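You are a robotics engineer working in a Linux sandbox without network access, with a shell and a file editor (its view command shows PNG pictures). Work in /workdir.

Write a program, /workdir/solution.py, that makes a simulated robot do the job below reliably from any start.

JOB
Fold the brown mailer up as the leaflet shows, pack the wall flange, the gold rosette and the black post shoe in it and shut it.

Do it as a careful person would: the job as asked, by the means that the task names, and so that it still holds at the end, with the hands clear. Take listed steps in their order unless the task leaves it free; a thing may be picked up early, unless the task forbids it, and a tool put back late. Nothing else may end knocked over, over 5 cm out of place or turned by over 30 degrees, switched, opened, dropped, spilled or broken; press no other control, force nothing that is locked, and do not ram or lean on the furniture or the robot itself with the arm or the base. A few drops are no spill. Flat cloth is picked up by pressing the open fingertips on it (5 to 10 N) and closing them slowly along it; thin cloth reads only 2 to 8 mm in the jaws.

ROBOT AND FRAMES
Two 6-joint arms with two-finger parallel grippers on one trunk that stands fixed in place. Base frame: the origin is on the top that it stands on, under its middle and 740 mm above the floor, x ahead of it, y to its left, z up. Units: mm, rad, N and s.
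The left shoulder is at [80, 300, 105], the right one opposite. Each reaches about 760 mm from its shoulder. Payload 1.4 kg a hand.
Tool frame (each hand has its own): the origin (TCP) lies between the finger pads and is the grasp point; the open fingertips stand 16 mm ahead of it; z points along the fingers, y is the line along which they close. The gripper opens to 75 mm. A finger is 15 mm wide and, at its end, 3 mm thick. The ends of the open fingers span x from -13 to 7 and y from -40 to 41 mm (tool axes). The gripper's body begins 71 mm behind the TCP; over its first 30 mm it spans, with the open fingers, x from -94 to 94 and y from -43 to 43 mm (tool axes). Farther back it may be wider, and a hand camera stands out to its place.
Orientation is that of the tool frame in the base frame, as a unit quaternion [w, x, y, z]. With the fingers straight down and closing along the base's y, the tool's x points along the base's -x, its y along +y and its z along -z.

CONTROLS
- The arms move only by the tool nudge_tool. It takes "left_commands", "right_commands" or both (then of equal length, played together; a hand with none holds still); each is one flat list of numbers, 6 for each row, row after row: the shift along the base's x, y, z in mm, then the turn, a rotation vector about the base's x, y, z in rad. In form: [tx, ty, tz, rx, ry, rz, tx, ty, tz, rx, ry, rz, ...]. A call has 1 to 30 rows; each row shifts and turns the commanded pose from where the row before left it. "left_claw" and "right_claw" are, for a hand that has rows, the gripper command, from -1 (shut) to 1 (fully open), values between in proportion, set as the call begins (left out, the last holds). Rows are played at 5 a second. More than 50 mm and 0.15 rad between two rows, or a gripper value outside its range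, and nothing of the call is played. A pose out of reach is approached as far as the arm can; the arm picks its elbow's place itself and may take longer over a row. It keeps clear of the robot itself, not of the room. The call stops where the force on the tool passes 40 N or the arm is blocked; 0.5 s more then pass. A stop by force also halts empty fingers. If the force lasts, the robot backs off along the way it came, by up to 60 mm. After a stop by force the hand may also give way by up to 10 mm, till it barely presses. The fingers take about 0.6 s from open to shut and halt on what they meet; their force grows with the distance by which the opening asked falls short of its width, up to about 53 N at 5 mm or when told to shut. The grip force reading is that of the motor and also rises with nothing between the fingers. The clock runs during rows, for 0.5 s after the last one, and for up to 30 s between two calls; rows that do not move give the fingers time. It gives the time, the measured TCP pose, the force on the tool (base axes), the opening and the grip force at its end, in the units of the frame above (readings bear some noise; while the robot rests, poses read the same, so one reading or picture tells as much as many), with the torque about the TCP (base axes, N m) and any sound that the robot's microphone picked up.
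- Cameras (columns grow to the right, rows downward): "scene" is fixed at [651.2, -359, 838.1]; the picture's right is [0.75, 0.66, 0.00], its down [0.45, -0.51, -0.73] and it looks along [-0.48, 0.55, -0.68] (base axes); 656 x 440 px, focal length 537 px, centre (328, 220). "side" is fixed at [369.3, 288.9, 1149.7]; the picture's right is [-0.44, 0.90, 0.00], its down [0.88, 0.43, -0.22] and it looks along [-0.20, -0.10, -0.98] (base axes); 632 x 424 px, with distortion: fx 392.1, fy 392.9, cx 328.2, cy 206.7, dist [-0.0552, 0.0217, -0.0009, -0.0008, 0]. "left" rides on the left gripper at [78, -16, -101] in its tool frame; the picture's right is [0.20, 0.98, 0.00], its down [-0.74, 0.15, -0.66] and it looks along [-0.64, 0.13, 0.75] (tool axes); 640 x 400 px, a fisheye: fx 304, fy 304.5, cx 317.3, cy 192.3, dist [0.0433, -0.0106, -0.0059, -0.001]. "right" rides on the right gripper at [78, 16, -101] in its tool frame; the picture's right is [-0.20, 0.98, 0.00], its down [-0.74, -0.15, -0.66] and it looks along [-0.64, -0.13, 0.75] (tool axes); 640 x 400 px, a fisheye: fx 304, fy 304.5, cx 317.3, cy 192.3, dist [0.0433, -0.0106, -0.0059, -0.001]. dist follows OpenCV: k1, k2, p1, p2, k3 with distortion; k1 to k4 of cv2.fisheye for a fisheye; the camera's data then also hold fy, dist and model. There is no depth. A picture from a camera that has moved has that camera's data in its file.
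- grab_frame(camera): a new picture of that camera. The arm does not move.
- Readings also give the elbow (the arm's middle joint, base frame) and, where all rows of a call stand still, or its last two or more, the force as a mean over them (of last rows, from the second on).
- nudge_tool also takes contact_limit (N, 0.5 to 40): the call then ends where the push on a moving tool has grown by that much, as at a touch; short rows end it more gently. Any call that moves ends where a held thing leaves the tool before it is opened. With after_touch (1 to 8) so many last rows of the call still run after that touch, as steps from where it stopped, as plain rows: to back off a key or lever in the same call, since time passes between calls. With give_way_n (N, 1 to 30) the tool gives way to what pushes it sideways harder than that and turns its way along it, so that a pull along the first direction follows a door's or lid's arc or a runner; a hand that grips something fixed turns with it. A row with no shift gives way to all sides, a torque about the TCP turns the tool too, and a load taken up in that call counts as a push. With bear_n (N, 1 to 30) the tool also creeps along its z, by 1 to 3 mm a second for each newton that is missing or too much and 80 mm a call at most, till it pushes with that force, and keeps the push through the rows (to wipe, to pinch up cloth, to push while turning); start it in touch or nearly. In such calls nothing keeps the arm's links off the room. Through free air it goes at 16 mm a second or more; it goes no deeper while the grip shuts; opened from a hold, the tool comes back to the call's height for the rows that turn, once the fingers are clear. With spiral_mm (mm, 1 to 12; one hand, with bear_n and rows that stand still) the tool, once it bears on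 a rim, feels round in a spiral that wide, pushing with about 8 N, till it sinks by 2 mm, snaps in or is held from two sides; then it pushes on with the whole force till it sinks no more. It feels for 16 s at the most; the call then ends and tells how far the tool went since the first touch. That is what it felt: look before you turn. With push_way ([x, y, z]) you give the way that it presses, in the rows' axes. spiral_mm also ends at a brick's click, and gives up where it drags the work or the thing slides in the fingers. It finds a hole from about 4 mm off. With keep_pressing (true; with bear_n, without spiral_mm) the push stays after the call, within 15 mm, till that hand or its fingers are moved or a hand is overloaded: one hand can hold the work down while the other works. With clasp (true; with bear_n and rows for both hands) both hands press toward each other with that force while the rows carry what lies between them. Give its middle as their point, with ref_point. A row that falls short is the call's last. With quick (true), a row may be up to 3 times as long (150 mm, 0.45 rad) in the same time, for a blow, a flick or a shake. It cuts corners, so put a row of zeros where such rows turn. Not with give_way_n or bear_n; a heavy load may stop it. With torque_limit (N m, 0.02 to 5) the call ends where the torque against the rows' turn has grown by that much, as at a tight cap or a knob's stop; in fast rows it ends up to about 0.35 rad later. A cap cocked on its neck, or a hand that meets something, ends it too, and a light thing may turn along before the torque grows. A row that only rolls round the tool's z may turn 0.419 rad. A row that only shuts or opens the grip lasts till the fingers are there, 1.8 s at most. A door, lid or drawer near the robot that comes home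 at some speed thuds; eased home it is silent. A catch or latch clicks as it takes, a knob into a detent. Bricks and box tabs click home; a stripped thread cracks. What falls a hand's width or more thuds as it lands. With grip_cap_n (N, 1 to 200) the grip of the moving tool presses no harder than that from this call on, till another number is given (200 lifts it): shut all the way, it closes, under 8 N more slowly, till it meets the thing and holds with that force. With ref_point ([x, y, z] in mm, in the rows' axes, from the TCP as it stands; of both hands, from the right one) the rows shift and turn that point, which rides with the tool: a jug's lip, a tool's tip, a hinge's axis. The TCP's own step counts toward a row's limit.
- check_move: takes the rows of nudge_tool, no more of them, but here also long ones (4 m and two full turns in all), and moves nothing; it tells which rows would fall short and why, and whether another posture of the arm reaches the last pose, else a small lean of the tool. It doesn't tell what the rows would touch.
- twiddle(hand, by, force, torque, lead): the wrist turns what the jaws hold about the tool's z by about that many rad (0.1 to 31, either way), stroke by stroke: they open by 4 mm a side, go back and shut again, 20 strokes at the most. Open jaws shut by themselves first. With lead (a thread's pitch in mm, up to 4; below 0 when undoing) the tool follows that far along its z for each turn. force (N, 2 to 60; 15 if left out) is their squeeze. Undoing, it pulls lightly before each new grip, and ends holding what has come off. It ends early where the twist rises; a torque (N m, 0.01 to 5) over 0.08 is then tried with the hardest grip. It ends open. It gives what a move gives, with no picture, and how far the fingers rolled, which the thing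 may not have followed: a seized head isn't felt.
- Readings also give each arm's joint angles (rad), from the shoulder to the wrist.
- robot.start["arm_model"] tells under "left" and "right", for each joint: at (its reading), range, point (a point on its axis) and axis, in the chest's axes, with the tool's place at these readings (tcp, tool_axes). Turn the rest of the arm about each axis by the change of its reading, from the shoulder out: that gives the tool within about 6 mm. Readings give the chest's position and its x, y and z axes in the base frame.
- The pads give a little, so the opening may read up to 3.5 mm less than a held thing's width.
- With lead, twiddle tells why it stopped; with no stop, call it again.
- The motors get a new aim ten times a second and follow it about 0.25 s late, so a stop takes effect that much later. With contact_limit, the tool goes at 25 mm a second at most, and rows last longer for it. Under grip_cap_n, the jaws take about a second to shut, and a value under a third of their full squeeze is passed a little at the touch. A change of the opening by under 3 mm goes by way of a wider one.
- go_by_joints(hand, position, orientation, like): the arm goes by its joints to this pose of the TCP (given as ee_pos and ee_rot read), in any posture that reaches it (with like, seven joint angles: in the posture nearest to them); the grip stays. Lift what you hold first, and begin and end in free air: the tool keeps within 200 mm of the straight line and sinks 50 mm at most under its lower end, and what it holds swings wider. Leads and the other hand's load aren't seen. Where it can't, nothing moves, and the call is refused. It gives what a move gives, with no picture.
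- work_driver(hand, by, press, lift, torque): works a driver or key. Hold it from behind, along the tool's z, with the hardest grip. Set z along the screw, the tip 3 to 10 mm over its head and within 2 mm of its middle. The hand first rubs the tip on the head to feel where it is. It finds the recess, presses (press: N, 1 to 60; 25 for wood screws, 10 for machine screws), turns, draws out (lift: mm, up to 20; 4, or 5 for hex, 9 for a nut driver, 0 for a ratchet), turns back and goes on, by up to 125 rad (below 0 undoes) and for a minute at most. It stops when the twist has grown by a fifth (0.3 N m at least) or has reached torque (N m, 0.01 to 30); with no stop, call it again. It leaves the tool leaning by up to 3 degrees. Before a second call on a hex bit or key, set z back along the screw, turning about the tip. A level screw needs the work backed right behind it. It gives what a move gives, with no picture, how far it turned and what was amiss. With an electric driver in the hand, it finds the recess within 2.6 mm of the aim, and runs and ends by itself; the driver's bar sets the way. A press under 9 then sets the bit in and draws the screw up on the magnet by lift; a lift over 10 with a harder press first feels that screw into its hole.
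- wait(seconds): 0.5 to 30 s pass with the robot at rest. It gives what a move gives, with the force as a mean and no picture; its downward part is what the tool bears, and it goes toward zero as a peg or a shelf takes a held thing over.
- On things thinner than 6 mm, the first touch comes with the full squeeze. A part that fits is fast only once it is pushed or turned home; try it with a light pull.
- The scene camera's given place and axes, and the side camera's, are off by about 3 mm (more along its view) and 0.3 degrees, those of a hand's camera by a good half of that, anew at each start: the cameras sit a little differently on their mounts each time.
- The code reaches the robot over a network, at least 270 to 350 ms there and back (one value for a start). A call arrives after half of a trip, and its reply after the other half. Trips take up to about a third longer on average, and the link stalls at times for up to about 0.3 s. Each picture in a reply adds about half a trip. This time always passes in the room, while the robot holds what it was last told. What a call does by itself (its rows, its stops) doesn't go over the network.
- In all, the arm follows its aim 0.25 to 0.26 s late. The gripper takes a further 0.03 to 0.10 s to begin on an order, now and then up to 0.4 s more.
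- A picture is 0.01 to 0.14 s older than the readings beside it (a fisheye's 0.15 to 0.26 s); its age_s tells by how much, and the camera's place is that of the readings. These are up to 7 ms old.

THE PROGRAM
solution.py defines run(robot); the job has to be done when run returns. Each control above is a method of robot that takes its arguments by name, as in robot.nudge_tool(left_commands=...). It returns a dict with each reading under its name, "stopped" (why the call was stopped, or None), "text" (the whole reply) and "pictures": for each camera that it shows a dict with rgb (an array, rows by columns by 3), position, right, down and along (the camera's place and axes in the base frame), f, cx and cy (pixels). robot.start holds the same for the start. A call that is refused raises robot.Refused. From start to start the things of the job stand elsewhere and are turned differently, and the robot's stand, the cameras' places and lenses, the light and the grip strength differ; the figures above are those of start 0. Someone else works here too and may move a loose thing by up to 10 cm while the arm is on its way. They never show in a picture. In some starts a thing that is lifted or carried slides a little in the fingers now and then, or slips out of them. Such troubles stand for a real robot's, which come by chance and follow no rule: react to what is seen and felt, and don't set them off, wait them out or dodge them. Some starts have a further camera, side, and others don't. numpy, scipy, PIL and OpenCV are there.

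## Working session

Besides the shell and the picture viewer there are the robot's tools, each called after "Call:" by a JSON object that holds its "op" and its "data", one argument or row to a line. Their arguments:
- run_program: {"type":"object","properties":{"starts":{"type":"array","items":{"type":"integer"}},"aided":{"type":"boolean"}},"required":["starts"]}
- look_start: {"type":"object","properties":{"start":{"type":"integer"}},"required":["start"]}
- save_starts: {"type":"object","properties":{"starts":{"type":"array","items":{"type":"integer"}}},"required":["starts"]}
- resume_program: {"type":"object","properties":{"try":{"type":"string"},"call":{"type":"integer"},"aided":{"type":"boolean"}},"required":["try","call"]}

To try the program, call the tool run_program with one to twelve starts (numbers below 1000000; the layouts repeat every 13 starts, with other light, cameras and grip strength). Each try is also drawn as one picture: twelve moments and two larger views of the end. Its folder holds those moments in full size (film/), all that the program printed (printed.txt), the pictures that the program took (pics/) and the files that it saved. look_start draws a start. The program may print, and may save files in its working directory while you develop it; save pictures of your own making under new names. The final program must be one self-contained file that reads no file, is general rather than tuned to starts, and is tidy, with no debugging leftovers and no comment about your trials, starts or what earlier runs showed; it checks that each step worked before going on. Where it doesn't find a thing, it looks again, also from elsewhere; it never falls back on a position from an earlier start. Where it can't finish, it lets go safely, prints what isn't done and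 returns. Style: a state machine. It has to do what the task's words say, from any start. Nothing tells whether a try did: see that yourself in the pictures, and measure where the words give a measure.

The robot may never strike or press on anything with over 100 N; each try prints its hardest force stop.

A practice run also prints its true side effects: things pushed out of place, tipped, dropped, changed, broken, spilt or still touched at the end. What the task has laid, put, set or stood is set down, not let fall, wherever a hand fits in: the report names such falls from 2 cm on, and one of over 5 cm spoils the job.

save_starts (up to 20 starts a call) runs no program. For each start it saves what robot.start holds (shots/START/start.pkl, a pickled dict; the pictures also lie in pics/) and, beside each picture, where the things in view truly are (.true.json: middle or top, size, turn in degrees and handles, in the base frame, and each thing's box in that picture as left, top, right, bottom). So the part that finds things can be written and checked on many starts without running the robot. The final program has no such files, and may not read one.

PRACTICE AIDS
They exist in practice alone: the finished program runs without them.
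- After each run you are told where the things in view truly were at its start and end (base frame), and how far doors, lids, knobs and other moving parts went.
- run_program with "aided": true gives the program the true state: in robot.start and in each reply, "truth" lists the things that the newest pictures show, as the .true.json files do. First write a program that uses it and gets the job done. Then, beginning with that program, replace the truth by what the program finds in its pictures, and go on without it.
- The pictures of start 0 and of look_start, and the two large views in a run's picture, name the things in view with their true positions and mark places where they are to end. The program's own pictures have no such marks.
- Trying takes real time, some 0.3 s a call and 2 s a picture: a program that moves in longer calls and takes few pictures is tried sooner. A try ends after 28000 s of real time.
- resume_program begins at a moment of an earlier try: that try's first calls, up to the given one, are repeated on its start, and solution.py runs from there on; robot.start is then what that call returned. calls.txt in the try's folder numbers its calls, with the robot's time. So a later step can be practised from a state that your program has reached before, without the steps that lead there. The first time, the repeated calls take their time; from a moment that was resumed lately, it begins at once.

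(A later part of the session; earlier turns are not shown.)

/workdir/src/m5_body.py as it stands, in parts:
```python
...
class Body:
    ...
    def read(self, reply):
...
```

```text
truly, at the end (base frame, mm): order board middle [171.0, 502.0, 8.0], turned 173.0 degrees; brown mailer right wall top middle [199.0, -103.0, 73.0], turned to 82.2 degrees (shut 90.0, open 0.0); brown mailer right outer wall middle [199.0, -106.0, 37.0], turned to 89.7 degrees (shut 90.0, open 0.0); brown mailer right inner wall middle [199.0, -99.0, 39.0], turned to 97.1 degrees (shut 90.0, open 0.0); brown mailer right lid wing middle [201.0, -95.0, 44.0], turned to 89.2 degrees (shut 90.0, open 0.0); brown mailer left wall top middle [213.0, 87.0, 73.0], turned to 87.6 degrees (shut 90.0, open 0.0); brown mailer right front ear middle [166.0, -101.0, 37.0], turned to 89.5 degrees (shut 90.0, open 0.0); brown mailer left outer wall middle [213.0, 90.0, 37.0], turned to 89.6 degrees (shut 90.0, open 0.0); brown mailer left inner wall middle [212.0, 83.0, 38.0], turned to 92.7 degrees (shut 90.0, open 0.0); brown mailer left lid wing middle [214.0, 79.0, 44.0], turned to 88.2 degrees (shut 90.0, open 0.0); brown mailer left front ear middle [180.0, 89.0, 37.0], turned to 89.5 degrees (shut 90.0, open 0.0); brown mailer back wall middle [261.0, -12.0, 37.0], turned to 91.1 degrees (shut 90.0, open 0.0); brown mailer lid middle [206.0, -8.0, 70.0], turned to 91.3 degrees (shut 90.0, open 0.0)
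truly, parts that move: brown mailer right front ear turns from 90 (shut) to 0 (open) degrees: -0 at the start, -62.6 to 150.6 on the way, 89.5 at the end; brown mailer front wall turns from 90 (shut) to 0 (open) degrees: 0 at the start, 0 to 153.1 on the way, 87.5 at the end; brown mailer left inner wall turns from 90 (shut) to 0 (open) degrees: 0 at the start, -0.1 to 106.1 on the way, 92.7 at the end; brown mailer right outer wall turns from 90 (shut) to 0 (open) degrees: -0 at the start, -1.4 to 90.4 on the way, 89.7 at the end; brown mailer right wall top turns from 90 (shut) to 0 (open) degrees: 0 at the start, -0.7 to 89.8 on the way, 82.2 at the end; brown mailer right inner wall turns from 90 (shut) to 0 (open) degrees: 0 at the start, -0.4 to 131.3 on the way, 97.1 at the end; brown mailer left wall top turns from 90 (shut) to 0 (open) degrees: 0 at the start, -0.6 to 89.5 on the way, 87.6 at the end; brown mailer left front ear turns from 90 (shut) to 0 (open) degrees: -0 at the start, -46.1 to 149.6 on the way, 89.5 at the end
   70 s  prise up the front wall
  114 s  fold the front wall
  152 s  slide the mailer
  189 s  fold the front wall
  225 s  slide the mailer
  260 s  prise up the back ear
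  316 s  fold the back ear
  354 s  fold the back ear
  403 s  prise up the back ear
  457 s  slide the mailer
  489 s  fold the back ear
  521 s  fold the back ear
  560 s  raise the back wall
  627 s  slide the mailer
  656 s  fold in a front ear
  711 s  fold in a front ear
  760 s  fold in a front ear
  810 s  fold in a front ear
  862 s  prise up the side flap
  899 s  prise up the side flap
  940 s  roll in a side wall
 1014 s  roll in a side wall
 1079 s  pack the wall flange
 1125 s  pack the gold rosette
 1163 s  pack the black post shoe
 1201 s  fold the tuck flap
 1264 s  fold the wing
 1326 s  fold the wing
 1391 s  overbend a wing
 1440 s  overbend a wing
 1491 s  bring the wings in
 1533 s  tuck the flap in
The mailer is folded, packed and shut.

start 20811: the program ran to its end; ended at 2101 s after 993 calls; force stops 0; side effects: none; picture: runs/091_start20811/film.png
truly, at the start (base frame, mm): brown mailer middle [140.0, 79.0, 2.0], turned -74.0 degrees; wall flange middle [344.0, -350.0, 24.0], turned 25.0 degrees; brown mailer inside top [144.0, 80.0, 3.0], turned -74.0 degrees; gold rosette middle [307.0, -273.0, 24.0], turned 25.0 degrees; black post shoe middle [271.0, -196.0, 23.0], turned 25.0 degrees; order board middle [307.0, -273.0, 8.0], turned 25.0 degrees; brown mailer left lid wing middle [283.0, 239.0, 2.0], turned to 0.0 degrees (shut 90.0, open 0.0); brown mailer tuck flap middle [398.0, 155.0, 2.0], turned to -0.0 degrees (shut 90.0, open 0.0); leaflet middle [540.0, 131.0, 133.0], turned -89.0 degrees; brown mailer lid middle [315.0, 130.0, 2.0], turned to -0.0 degrees (shut 90.0, open 0.0); brown mailer left back ear middle [193.0, 220.0, 2.0], turned to 0.0 degrees (shut 90.0, open 0.0); brown mailer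 back wall middle [228.0, 105.0, 2.0], turned to -0.0 degrees (shut 90.0, open 0.0); brown mailer right inner wall middle [199.0, -123.0, 2.0], turned to 0.0 degrees (shut 90.0, open 0.0); brown mailer right lid wing middle [347.0, 21.0, 2.0], turned to 0.0 degrees (shut 90.0, open 0.0); brown mailer right wall top middle [188.0, -87.0, 2.0], turned to 0.0 degrees (shut 90.0, open 0.0); brown mailer left outer wall middle [102.0, 208.0, 2.0], turned to -0.0 degrees (shut 90.0, open 0.0)
truly, at the end (base frame, mm): brown mailer middle [192.0, 18.0, 2.0], turned -99.0 degrees; order board middle [315.0, -281.0, 8.0], turned 24.0 degrees; brown mailer left wall top middle [208.0, 112.0, 73.0], turned to 84.5 degrees (shut 90.0, open 0.0); brown mailer left outer wall middle [208.0, 115.0, 37.0], turned to 89.6 degrees (shut 90.0, open 0.0); brown mailer left inner wall middle [207.0, 108.0, 38.0], turned to 95.1 degrees (shut 90.0, open 0.0); brown mailer left lid wing middle [213.0, 103.0, 44.0], turned to 89.0 degrees (shut 90.0, open 0.0); brown mailer left front ear middle [175.0, 117.0, 37.0], turned to 89.5 degrees (shut 90.0, open 0.0); leaflet middle [542.0, 132.0, 133.0], turned -89.0 degrees; brown mailer right wall top middle [177.0, -76.0, 73.0], turned to 82.7 degrees (shut 90.0, open 0.0); brown mailer right outer wall middle [176.0, -79.0, 37.0], turned to 89.6 degrees (shut 90.0, open 0.0); brown mailer right inner wall middle [177.0, -72.0, 38.0], turned to 96.6 degrees (shut 90.0, open 0.0); brown mailer right front ear middle [144.0, -70.0, 37.0], turned to 89.5 degrees (shut 90.0, open 0.0); brown mailer lid middle [198.0, 17.0, 70.0], turned to 95.7 degrees (shut 90.0, open 0.0)
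truly, parts that move: brown mailer left lid wing turns from 90 (shut) to 0 (open) degrees: 0 at the start, -1.5 to 111.1 on the way, 89 at the end; brown mailer tuck flap turns from 90 (shut) to 0 (open) degrees: -0 at the start, -0.1 to 105 on the way, 83.4 at the end; brown mailer lid turns from 90 (shut) to 0 (open) degrees: -0 at the start, -7.2 to 95.8 on the way, 95.7 at the end; brown mailer left back ear turns from 90 (shut) to 0 (open) degrees: 0 at the start, 0 to 152.3 on the way, 89.5 at the end; brown mailer back wall turns from 90 (shut) to 0 (open) degrees: -0 at the start, -0.5 to 92.4 on the way, 86.7 at the end; brown mailer right inner wall turns from 90 (shut) to 0 (open) degrees: 0 at the start, -0.2 to 110.3 on the way, 96.6 at the end; brown mailer right lid wing turns from 90 (shut) to 0 (open) degrees: 0 at the start, 0 to 108.7 on the way, 89.2 at the end; brown mailer right wall top turns from 90 (shut) to 0 (open) degrees: 0 at the start, -0.9 to 89.7 on the way, 82.7 at the end
   66 s  push the board aside
   93 s  prise up the back ear
  134 s  fold the back ear
  176 s  slide the mailer
  204 s  prise up the front wall
  245 s  prise up the front wall
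  287 s  fold the front wall
  326 s  slide the mailer
  366 s  slide the mailer
  390 s  fold the front wall
  430 s  slide the mailer
  472 s  prise up the back ear
  529 s  fold the back ear
  575 s  fold the back ear
  609 s  fold the back ear
  656 s  raise the back wall
  728 s  slide the mailer
  758 s  fold in a front ear
  813 s  fold in a front ear
  864 s  fold in a front ear
  914 s  fold in a front ear
  968 s  prise up the side flap
 1007 s  prise up the side flap
 1048 s  roll in a side wall
 1154 s  setback in rolling in the side walls: the tabs did not click home
 1173 s  roll in a side wall
 1239 s  roll in a side wall
 1305 s  slide the mailer
 1335 s  pack the wall flange
 1380 s  pack the gold rosette
 1422 s  pack the black post shoe
 1462 s  fold the tuck flap
 1528 s  slide the mailer
 1566 s  fold the wing
 1621 s  slide the mailer
 1652 s  fold the wing
 1694 s  setback in folding the tuck flap and the wings: a move was stopped
 1710 s  slide the mailer
 1750 s  fold the wing
 1814 s  overbend a wing
 1867 s  overbend a wing
 1924 s  push the board back
 1960 s  bring the wings in
 2007 s  tuck the flap in
The mailer is folded, packed and shut.

start 20812: the program ran to its end; ended at 1982 s after 948 calls; force stops 1, the hardest at 40 N; side effects: none; picture: runs/091_start20812/film.png
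truly, at the start (base frame, mm): brown mailer middle [132.0, -75.0, 2.0], turned -97.0 degrees; wall flange middle [171.0, -455.0, 24.0], turned -122.0 degrees; brown mailer inside top [136.0, -76.0, 3.0], turned -97.0 degrees; gold rosette middle [243.0, -500.0, 24.0], turned -122.0 degrees; black post shoe middle [315.0, -545.0, 23.0], turned -122.0 degrees; order board middle [243.0, -500.0, 8.0], turned -122.0 degrees; brown mailer left lid wing middle [326.0, 16.0, 2.0], turned to 0.0 degrees (shut 90.0, open 0.0); brown mailer left inner wall middle [157.0, 134.0, 2.0], turned to 0.0 degrees (shut 90.0, open 0.0); brown mailer left back ear middle [236.0, 33.0, 2.0], turned to 0.0 degrees (shut 90.0, open 0.0); brown mailer left wall top middle [152.0, 96.0, 2.0], turned to 0.0 degrees (shut 90.0, open 0.0); brown mailer left outer wall middle [148.0, 58.0, 2.0], turned to -0.0 degrees (shut 90.0, open 0.0); brown mailer right inner wall middle [108.0, -285.0, 2.0], turned to 0.0 degrees (shut 90.0, open 0.0); brown mailer right wall top middle [112.0, -247.0, 2.0], turned to 0.0 degrees (shut 90.0, open 0.0); brown mailer lid middle [314.0, -97.0, 2.0], turned to -0.0 degrees (shut 90.0, open 0.0); brown mailer tuck flap middle [400.0, -107.0, 2.0], turned to -0.0 degrees (shut 90.0, open 0.0); leaflet middle [540.0, -106.0, 133.0], turned -89.0 degrees
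truly, at the end (base frame, mm): order board middle [243.0, -500.0, 8.0], turned -122.0 degrees; brown mailer right wall top middle [178.0, -122.0, 73.0], turned to 83.9 degrees (shut 90.0, open 0.0); brown mailer right outer wall middle [177.0, -125.0, 37.0], turned to 89.6 degrees (shut 90.0, open 0.0); brown mailer right inner wall middle [178.0, -118.0, 38.0], turned to 95.5 degrees (shut 90.0, open 0.0); brown mailer right front ear middle [145.0, -115.0, 37.0], turned to 89.5 degrees (shut 90.0, open 0.0); brown mailer left wall top middle [217.0, 64.0, 73.0], turned to 86.2 degrees (shut 90.0, open 0.0); brown mailer left outer wall middle [218.0, 68.0, 37.0], turned to 89.6 degrees (shut 90.0, open 0.0); leaflet middle [540.0, -106.0, 133.0], turned -89.0 degrees; brown mailer left inner wall middle [216.0, 61.0, 38.0], turned to 94.1 degrees (shut 90.0, open 0.0); brown mailer left front ear middle [185.0, 71.0, 37.0], turned to 89.5 degrees (shut 90.0, open 0.0); brown mailer left lid wing middle [222.0, 56.0, 44.0], turned to 88.2 degrees (shut 90.0, open 0.0); brown mailer back wall middle [254.0, -41.0, 37.0], turned to 87.2 degrees (shut 90.0, open 0.0); brown mailer lid middle [202.0, -30.0, 70.0], turned to 95.2 degrees (shut 90.0, open 0.0)
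truly, parts that move: brown mailer left lid wing turns from 90 (shut) to 0 (open) degrees: 0 at the start, -0.5 to 109.5 on the way, 88.2 at the end; brown mailer left inner wall turns from 90 (shut) to 0 (open) degrees: 0 at the start, -0.3 to 108.3 on the way, 94.1 at the end; brown mailer left back ear turns from 90 (shut) to 0 (open) degrees: 0 at the start, 0 to 152.1 on the way, 89.5 at the end; brown mailer left wall top turns from 90 (shut) to 0 (open) degrees: 0 at the start, -0.7 to 89 on the way, 86.2 at the end; brown mailer left outer wall turns from 90 (shut) to 0 (open) degrees: -0 at the start, -1.8 to 90.3 on the way, 89.6 at the end; brown mailer right inner wall turns from 90 (shut) to 0 (open) degrees: 0 at the start, -0.1 to 110.4 on the way, 95.5 at the end; brown mailer right wall top turns from 90 (shut) to 0 (open) degrees: 0 at the start, -0.9 to 99.2 on the way, 83.9 at the end; brown mailer lid turns from 90 (shut) to 0 (open) degrees: -0 at the start, -7.1 to 95.2 on the way, 95.2 at the end
   71 s  prise up the back ear
  110 s  fold the back ear
  147 s  slide the mailer
  174 s  prise up the front wall
  214 s  prise up the front wall
  231 s  setback in folding up the front wall and the back ears: a move was stopped
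  242 s  slide the mailer
  274 s  fold the front wall
  317 s  slide the mailer
  355 s  fold the front wall
  392 s  slide the mailer
  430 s  fold the back ear
  477 s  slide the mailer
  507 s  prise up the back ear
  547 s  fold the back ear
  584 s  slide the mailer
  611 s  fold the back ear
  655 s  raise the back wall
  664 s  setback in raising the back wall: the stroke is out of reach
  670 s  raise the back wall
  739 s  slide the mailer
  771 s  fold in a front ear
  823 s  fold in a front ear
  873 s  prise up the side flap
  911 s  slide the mailer
  944 s  fold in a front ear
  991 s  fold in a front ear
 1040 s  slide the mailer
 1080 s  prise up the side flap
 1124 s  slide the mailer
 1156 s  roll in a side wall
 1248 s  roll in a side wall
 1313 s  slide the mailer
 1343 s  pack the wall flange
 1387 s  pack the gold rosette
 1428 s  pack the black post shoe
 1470 s  fold the tuck flap
 1534 s  slide the mailer
 1572 s  fold the wing
 1625 s  slide the mailer
 1660 s  fold the wing
 1722 s  overbend a wing
 1767 s  overbend a wing
 1821 s  bring the wings in
 1882 s  tuck the flap in
The mailer is folded, packed and shut.
```

```bash
cd /workdir; python3 /tmp/s2.py 091; cat > /tmp/s3.py <<'E'
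import sys,glob,cv2,numpy as np,os
run=sys.argv[1]; ims=[]
for d in sorted(glob.glob(f'/workdir/runs/{run}_start*')):
    L=open(d+'/printed.txt').read().splitlines(); t=[float(l.split()[0]) for l in L if 'fold the tuck flap' in l][0]
    C=[l.split() for l in open(d+'/calls.txt')]; G=[float(c[1]) for c in C if c[3]=='grab_frame']
    F=sorted([f for f in glob.glob(d+'/pics/*.png') if not os.path.basename(f).startswith('000')],key=lambda f:int(os.path.basename(f).split('_')[0]))
    c=[f for g,f in zip(G,F) if g<=t+.5 and f.endswith(('left.png','right.png'))]
    im=cv2.imread(c[-1]); im=cv2.resize(im[:300,60:580],(560,323),interpolation=cv2.INTER_CUBIC)
    cv2.putText(im,d.split('start')[-1],(5,25),0,.8,(0,255,255),2); ims.append(im)
while len(ims)%3: ims.append(0*ims[0])
cv2.imwrite('/workdir/v/inside.png',np.vstack([np.hstack(ims[i:i+3]) for i in range(0,len(ims),3)]))
E
python3 /tmp/s3.py 091
```

```text
(no output)
```

View /workdir/v/ends.png

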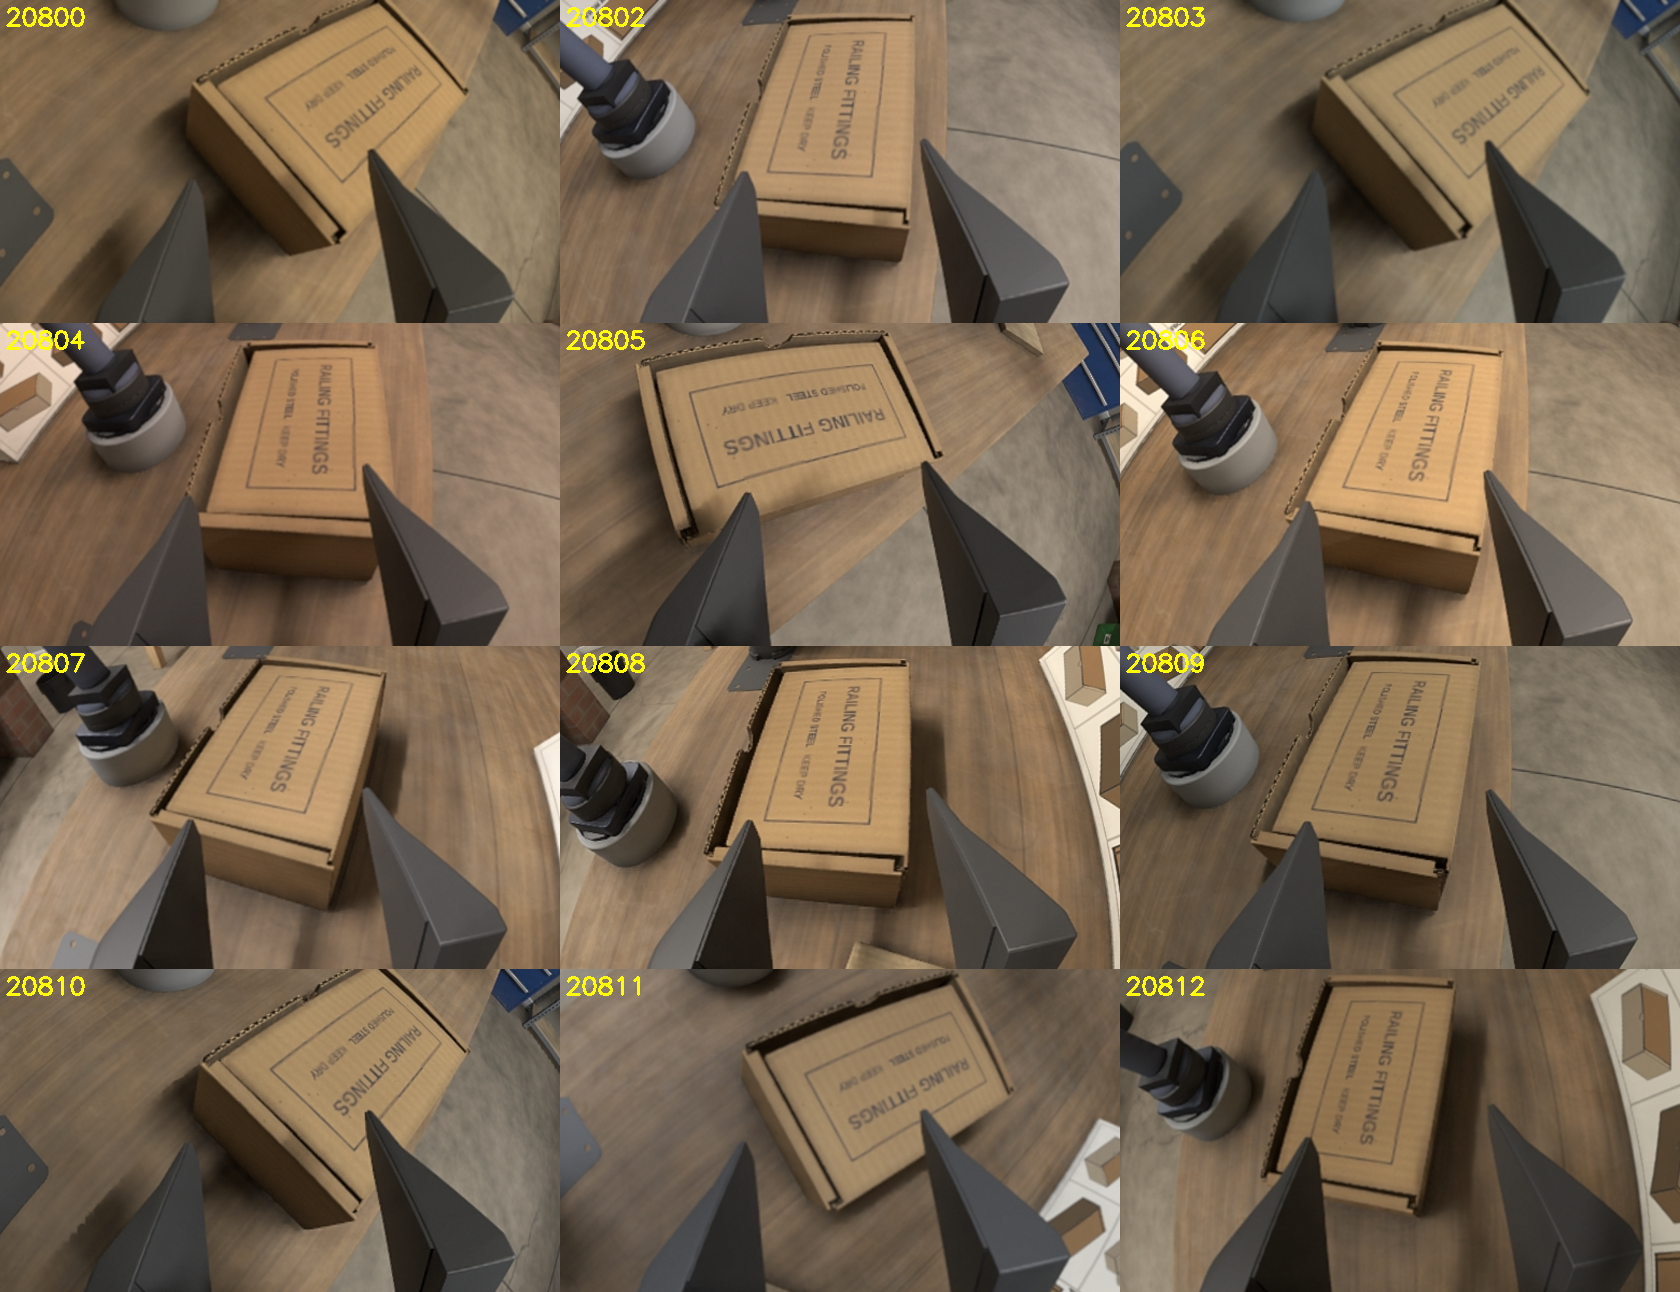

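View /workdir/v/inside.png

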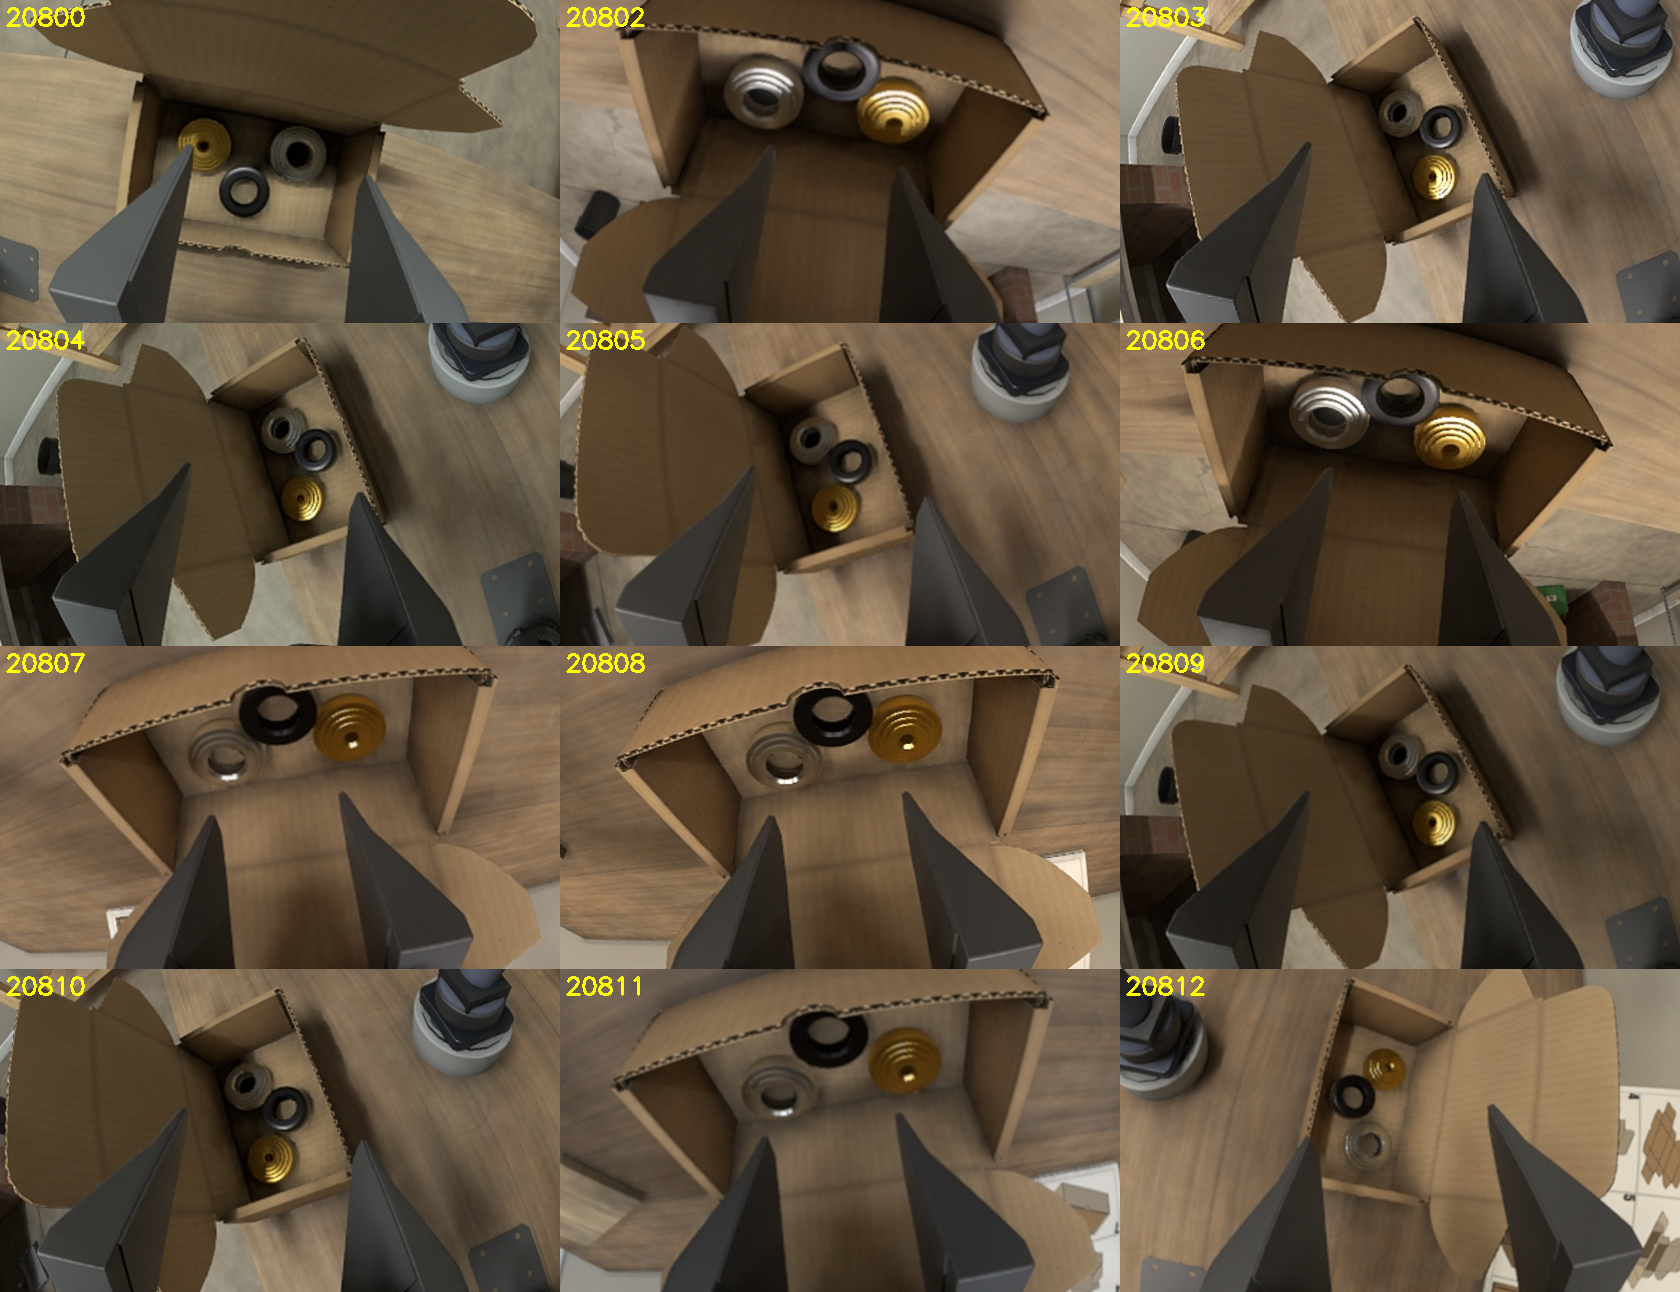

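```bash
cd /workdir; cmp solution.py runs/091_start20800/solution.py && echo "same file as run"; grep -nE "open\(|pickle|np\.load|imread|imwrite|truth|aided|TODO|debug" solution.py; grep -niE "#.*(trial|start [0-9]|layout|earlier run|seed)" solution.py; grep -nE "^(import|from) " solution.py; sed -n 1,16p solution.py
```

```text
same file as run
2492:def reopen(job, way, holder):
6:import itertools
7:import re
8:from collections import Counter
9:from contextlib import suppress
10:from dataclasses import dataclass, field, replace
11:from enum import Enum
12:from functools import cached_property, lru_cache, partial
14:import cv2
15:import numpy as np
16:from scipy.linalg import block_diag
17:from scipy.spatial.transform import Rotation
"""Fold a roll-end mailer, pack three fittings in it and shut it.

Lengths are in mm, angles in degrees (joint angles in rad). A pose is a 4 x 4 matrix. A hand's pose
is that of the point midway between its fingertips, with the tool's axes.
"""
import itertools
import re
from collections import Counter
from contextlib import suppress
from dataclasses import dataclass, field, replace
from enum import Enum
from functools import cached_property, lru_cache, partial

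import cv2
import numpy as np
from scipy.linalg import block_diag
```

Call:
{"op": "run_program", "data": {
  "starts": [20801,22100]
}}

```text
start 20801: the program ran to its end; ended at 1929 s after 917 calls; force stops 5, the hardest at 43 N; side effects: none; picture: runs/092_start20801/film.png
truly, at the start (base frame, mm): brown mailer middle [143.0, 98.0, 2.0], turned 81.0 degrees; wall flange middle [67.0, 484.0, 24.0], turned 4.0 degrees; brown mailer inside top [139.0, 99.0, 3.0], turned 81.0 degrees; gold rosette middle [61.0, 569.0, 24.0], turned 4.0 degrees; black post shoe middle [55.0, 654.0, 23.0], turned 4.0 degrees; brown mailer right front ear middle [251.0, 203.0, 2.0], turned to -0.0 degrees (shut 90.0, open 0.0); brown mailer right inner wall middle [175.0, 307.0, 2.0], turned to 0.0 degrees (shut 90.0, open 0.0); brown mailer right wall top middle [169.0, 269.0, 2.0], turned to 0.0 degrees (shut 90.0, open 0.0); brown mailer right outer wall middle [163.0, 230.0, 2.0], turned to -0.0 degrees (shut 90.0, open 0.0); brown mailer front wall middle [233.0, 84.0, 2.0], turned to 0.0 degrees (shut 90.0, open 0.0); brown mailer left front ear middle [214.0, -34.0, 2.0], turned to -0.0 degrees (shut 90.0, open 0.0); brown mailer right back ear middle [71.0, 230.0, 2.0], turned to 0.0 degrees (shut 90.0, open 0.0); brown mailer left inner wall middle [111.0, -111.0, 2.0], turned to 0.0 degrees (shut 90.0, open 0.0); brown mailer left wall top middle [117.0, -73.0, 2.0], turned to 0.0 degrees (shut 90.0, open 0.0); brown mailer left outer wall middle [123.0, -34.0, 2.0], turned to -0.0 degrees (shut 90.0, open 0.0); brown mailer back wall middle [52.0, 112.0, 2.0], turned to -0.0 degrees (shut 90.0, open 0.0)
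truly, at the end (base frame, mm): order board middle [61.0, 569.0, 8.0], turned 4.0 degrees; brown mailer left wall top middle [195.0, 116.0, 73.0], turned to 80.6 degrees (shut 90.0, open 0.0); brown mailer left outer wall middle [195.0, 119.0, 37.0], turned to 89.7 degrees (shut 90.0, open 0.0); brown mailer left inner wall middle [195.0, 112.0, 39.0], turned to 98.7 degrees (shut 90.0, open 0.0); brown mailer left lid wing middle [196.0, 108.0, 44.0], turned to 89.2 degrees (shut 90.0, open 0.0); brown mailer left front ear middle [162.0, 120.0, 37.0], turned to 89.5 degrees (shut 90.0, open 0.0); brown mailer right wall top middle [172.0, -73.0, 73.0], turned to 82.3 degrees (shut 90.0, open 0.0); brown mailer right outer wall middle [172.0, -77.0, 37.0], turned to 89.7 degrees (shut 90.0, open 0.0); brown mailer right inner wall middle [172.0, -69.0, 38.0], turned to 97.0 degrees (shut 90.0, open 0.0); brown mailer right lid wing middle [175.0, -66.0, 44.0], turned to 89.2 degrees (shut 90.0, open 0.0); brown mailer right front ear middle [139.0, -69.0, 37.0], turned to 89.5 degrees (shut 90.0, open 0.0); brown mailer lid middle [184.0, 21.0, 70.0], turned to 91.7 degrees (shut 90.0, open 0.0); brown mailer back wall middle [239.0, 14.0, 37.0], turned to 90.8 degrees (shut 90.0, open 0.0)
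truly, parts that move: brown mailer right front ear turns from 90 (shut) to 0 (open) degrees: -0 at the start, -44.6 to 150.1 on the way, 89.5 at the end; brown mailer right inner wall turns from 90 (shut) to 0 (open) degrees: 0 at the start, -0.1 to 108 on the way, 97 at the end; brown mailer right wall top turns from 90 (shut) to 0 (open) degrees: 0 at the start, -0.7 to 88.8 on the way, 82.3 at the end; brown mailer right outer wall turns from 90 (shut) to 0 (open) degrees: -0 at the start, -1.8 to 90.4 on the way, 89.7 at the end; brown mailer front wall turns from 90 (shut) to 0 (open) degrees: 0 at the start, 0 to 152.7 on the way, 87.2 at the end; brown mailer left front ear turns from 90 (shut) to 0 (open) degrees: -0 at the start, -44.5 to 149.6 on the way, 89.5 at the end; brown mailer right back ear turns from 90 (shut) to 0 (open) degrees: 0 at the start, 0 to 152.6 on the way, 89.5 at the end; brown mailer left inner wall turns from 90 (shut) to 0 (open) degrees: 0 at the start, -0.5 to 140.9 on the way, 98.7 at the end
   68 s  prise up the front wall
   90 s  setback in folding up the front wall and the back ears: a move was stopped
  102 s  prise up the front wall
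  150 s  prise up the front wall
  194 s  fold the front wall
  235 s  slide the mailer
  274 s  fold the front wall
  310 s  slide the mailer
  349 s  prise up the back ear
  393 s  fold the back ear
  432 s  slide the mailer
  462 s  prise up the back ear
  505 s  fold the back ear
  546 s  slide the mailer
  577 s  fold the back ear
  611 s  fold the back ear
  659 s  raise the back wall
  730 s  slide the mailer
  763 s  fold in a front ear
  813 s  fold in a front ear
  862 s  prise up the side flap
  903 s  prise up the side flap
  946 s  fold in a front ear
  994 s  fold in a front ear
 1047 s  prise up the side flap
 1088 s  roll in a side wall
 1170 s  roll in a side wall
 1236 s  pack the wall flange
 1285 s  pack the gold rosette
 1327 s  pack the black post shoe
 1368 s  fold the tuck flap
 1424 s  fold the wing
 1485 s  fold the wing
 1514 s  setback in folding the tuck flap and the wings: a move was stopped
 1521 s  slide the mailer
 1552 s  setback in folding the tuck flap and the wings: the card is not between the pads
 1566 s  slide the mailer
 1608 s  fold the wing
 1666 s  overbend a wing
 1718 s  overbend a wing
 1771 s  bring the wings in
 1816 s  tuck the flap in
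The mailer is folded, packed and shut.

start 22100: the program ran to its end; ended at 1802 s after 867 calls; force stops 0; side effects: none; picture: runs/092_start22100/film.png
truly, at the start (base frame, mm): brown mailer middle [130.0, 130.0, 2.0], turned 99.0 degrees; wall flange middle [129.0, 461.0, 24.0], turned 5.0 degrees; brown mailer inside top [126.0, 130.0, 3.0], turned 99.0 degrees; gold rosette middle [122.0, 546.0, 24.0], turned 5.0 degrees; black post shoe middle [115.0, 631.0, 23.0], turned 5.0 degrees; brown mailer right front ear middle [200.0, 264.0, 2.0], turned to -0.0 degrees (shut 90.0, open 0.0); brown mailer front wall middle [221.0, 145.0, 2.0], turned to 0.0 degrees (shut 90.0, open 0.0); brown mailer right outer wall middle [108.0, 262.0, 2.0], turned to -0.0 degrees (shut 90.0, open 0.0); brown mailer right wall top middle [102.0, 301.0, 2.0], turned to 0.0 degrees (shut 90.0, open 0.0); brown mailer right inner wall middle [96.0, 339.0, 2.0], turned to 0.0 degrees (shut 90.0, open 0.0); brown mailer left front ear middle [239.0, 27.0, 2.0], turned to -0.0 degrees (shut 90.0, open 0.0); brown mailer left inner wall middle [165.0, -78.0, 2.0], turned to 0.0 degrees (shut 90.0, open 0.0); brown mailer left wall top middle [159.0, -40.0, 2.0], turned to 0.0 degrees (shut 90.0, open 0.0); order board middle [122.0, 546.0, 8.0], turned 5.0 degrees; brown mailer right back ear middle [21.0, 234.0, 2.0], turned to 0.0 degrees (shut 90.0, open 0.0); brown mailer left outer wall middle [152.0, -2.0, 2.0], turned to -0.0 degrees (shut 90.0, open 0.0)
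truly, at the end (base frame, mm): order board middle [122.0, 546.0, 8.0], turned 5.0 degrees; brown mailer right wall top middle [222.0, -99.0, 73.0], turned to 83.3 degrees (shut 90.0, open 0.0); brown mailer right outer wall middle [222.0, -102.0, 37.0], turned to 89.6 degrees (shut 90.0, open 0.0); brown mailer left wall top middle [219.0, 92.0, 73.0], turned to 83.0 degrees (shut 90.0, open 0.0); brown mailer right inner wall middle [222.0, -95.0, 38.0], turned to 96.1 degrees (shut 90.0, open 0.0); brown mailer right lid wing middle [224.0, -91.0, 44.0], turned to 89.2 degrees (shut 90.0, open 0.0); brown mailer left outer wall middle [219.0, 95.0, 37.0], turned to 89.7 degrees (shut 90.0, open 0.0); brown mailer right front ear middle [189.0, -99.0, 37.0], turned to 89.5 degrees (shut 90.0, open 0.0); brown mailer left inner wall middle [219.0, 88.0, 38.0], turned to 96.5 degrees (shut 90.0, open 0.0); brown mailer left lid wing middle [221.0, 84.0, 44.0], turned to 89.0 degrees (shut 90.0, open 0.0); brown mailer left front ear middle [186.0, 91.0, 37.0], turned to 89.5 degrees (shut 90.0, open 0.0)
truly, parts that move: brown mailer right front ear turns from 90 (shut) to 0 (open) degrees: -0 at the start, -44.4 to 149.9 on the way, 89.5 at the end; brown mailer front wall turns from 90 (shut) to 0 (open) degrees: 0 at the start, 0 to 152.7 on the way, 87.3 at the end; brown mailer right outer wall turns from 90 (shut) to 0 (open) degrees: -0 at the start, -0.8 to 91.2 on the way, 89.6 at the end; brown mailer right wall top turns from 90 (shut) to 0 (open) degrees: 0 at the start, -6.2 to 89.3 on the way, 83.3 at the end; brown mailer right inner wall turns from 90 (shut) to 0 (open) degrees: 0 at the start, 0 to 124.6 on the way, 96.1 at the end; brown mailer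 left front ear turns from 90 (shut) to 0 (open) degrees: -0 at the start, -44.4 to 149.4 on the way, 89.5 at the end; brown mailer left inner wall turns from 90 (shut) to 0 (open) degrees: 0 at the start, -0.1 to 133.5 on the way, 96.5 at the end; brown mailer left wall top turns from 90 (shut) to 0 (open) degrees: 0 at the start, -1 to 89 on the way, 83 at the end
   66 s  prise up the front wall
  105 s  fold the front wall
  143 s  slide the mailer
  182 s  fold the front wall
  218 s  slide the mailer
  252 s  prise up the back ear
  294 s  fold the back ear
  333 s  fold the back ear
  375 s  slide the mailer
  407 s  prise up the back ear
  460 s  fold the back ear
  497 s  fold the back ear
  538 s  raise the back wall
  609 s  slide the mailer
  638 s  fold in a front ear
  690 s  fold in a front ear
  739 s  fold in a front ear
  788 s  fold in a front ear
  839 s  prise up the side flap
  879 s  prise up the side flap
  920 s  roll in a side wall
  989 s  roll in a side wall
 1092 s  setback in rolling in the side walls: the tabs did not click home
 1126 s  roll in a side wall
 1204 s  pack the wall flange
 1219 s  setback in packing the parts: the wall flange is not where it was
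 1237 s  pack the wall flange
 1279 s  pack the gold rosette
 1323 s  pack the black post shoe
 1370 s  fold the tuck flap
 1436 s  fold the wing
 1498 s  fold the wing
 1562 s  overbend a wing
 1610 s  overbend a wing
 1658 s  bring the wings in
 1702 s  tuck the flap in
The mailer is folded, packed and shut.
```

```bash
cd /workdir; cmp solution.py runs/092_start20801/solution.py && cmp solution.py runs/091_start20800/solution.py && echo "same file as run"; python3 /tmp/s2.py 092; python3 /tmp/s3.py 092; python3 -c "
import cv2,numpy as np
cv2.imwrite('/workdir/v/last.png',np.vstack([cv2.imread('/workdir/v/inside.png')[:,:1120],cv2.imread('/workdir/v/ends.png')[:,:1120]]))"; grep -H setback runs/09[12]_start*/printed.txt | sed -E 's/runs.09._start([0-9]+).*: /\1 /'
```

```text
same file as run
20800 a move was stopped
20802 the tabs did not click home
20803 a move was stopped
20807 the stroke is out of reach
20808 a move was stopped
20808 the gold rosette is not where it was
20811 the tabs did not click home
20811 a move was stopped
20812 a move was stopped
20812 the stroke is out of reach
20801 a move was stopped
20801 a move was stopped
20801 the card is not between the pads
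22100 the tabs did not click home
22100 the wall flange is not where it was
```

View /workdir/v/last.png

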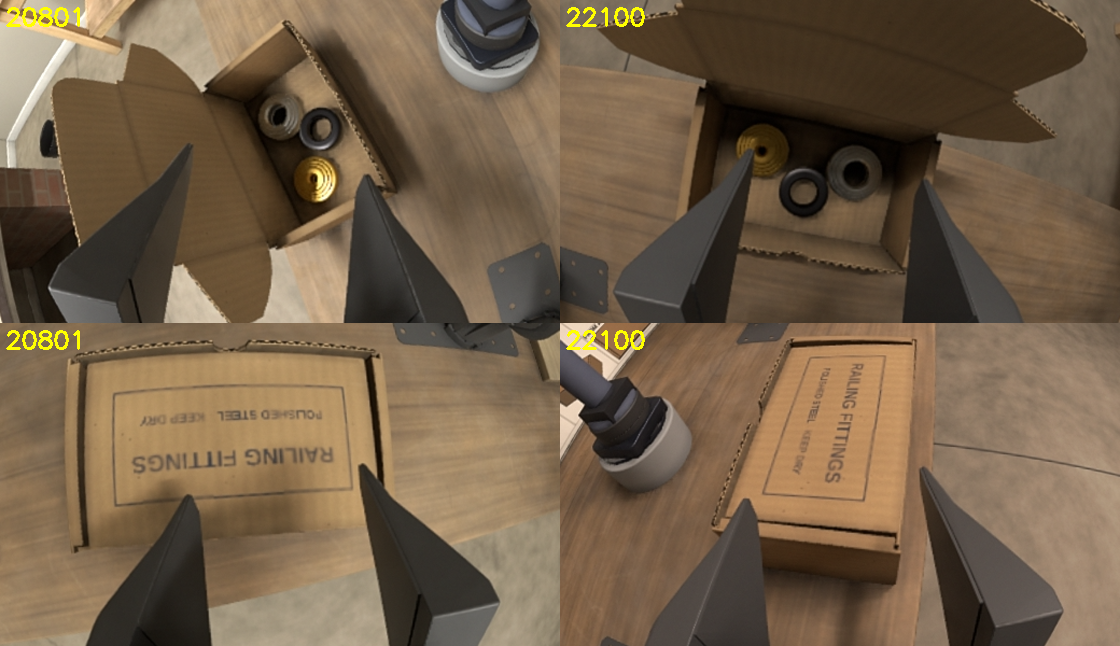

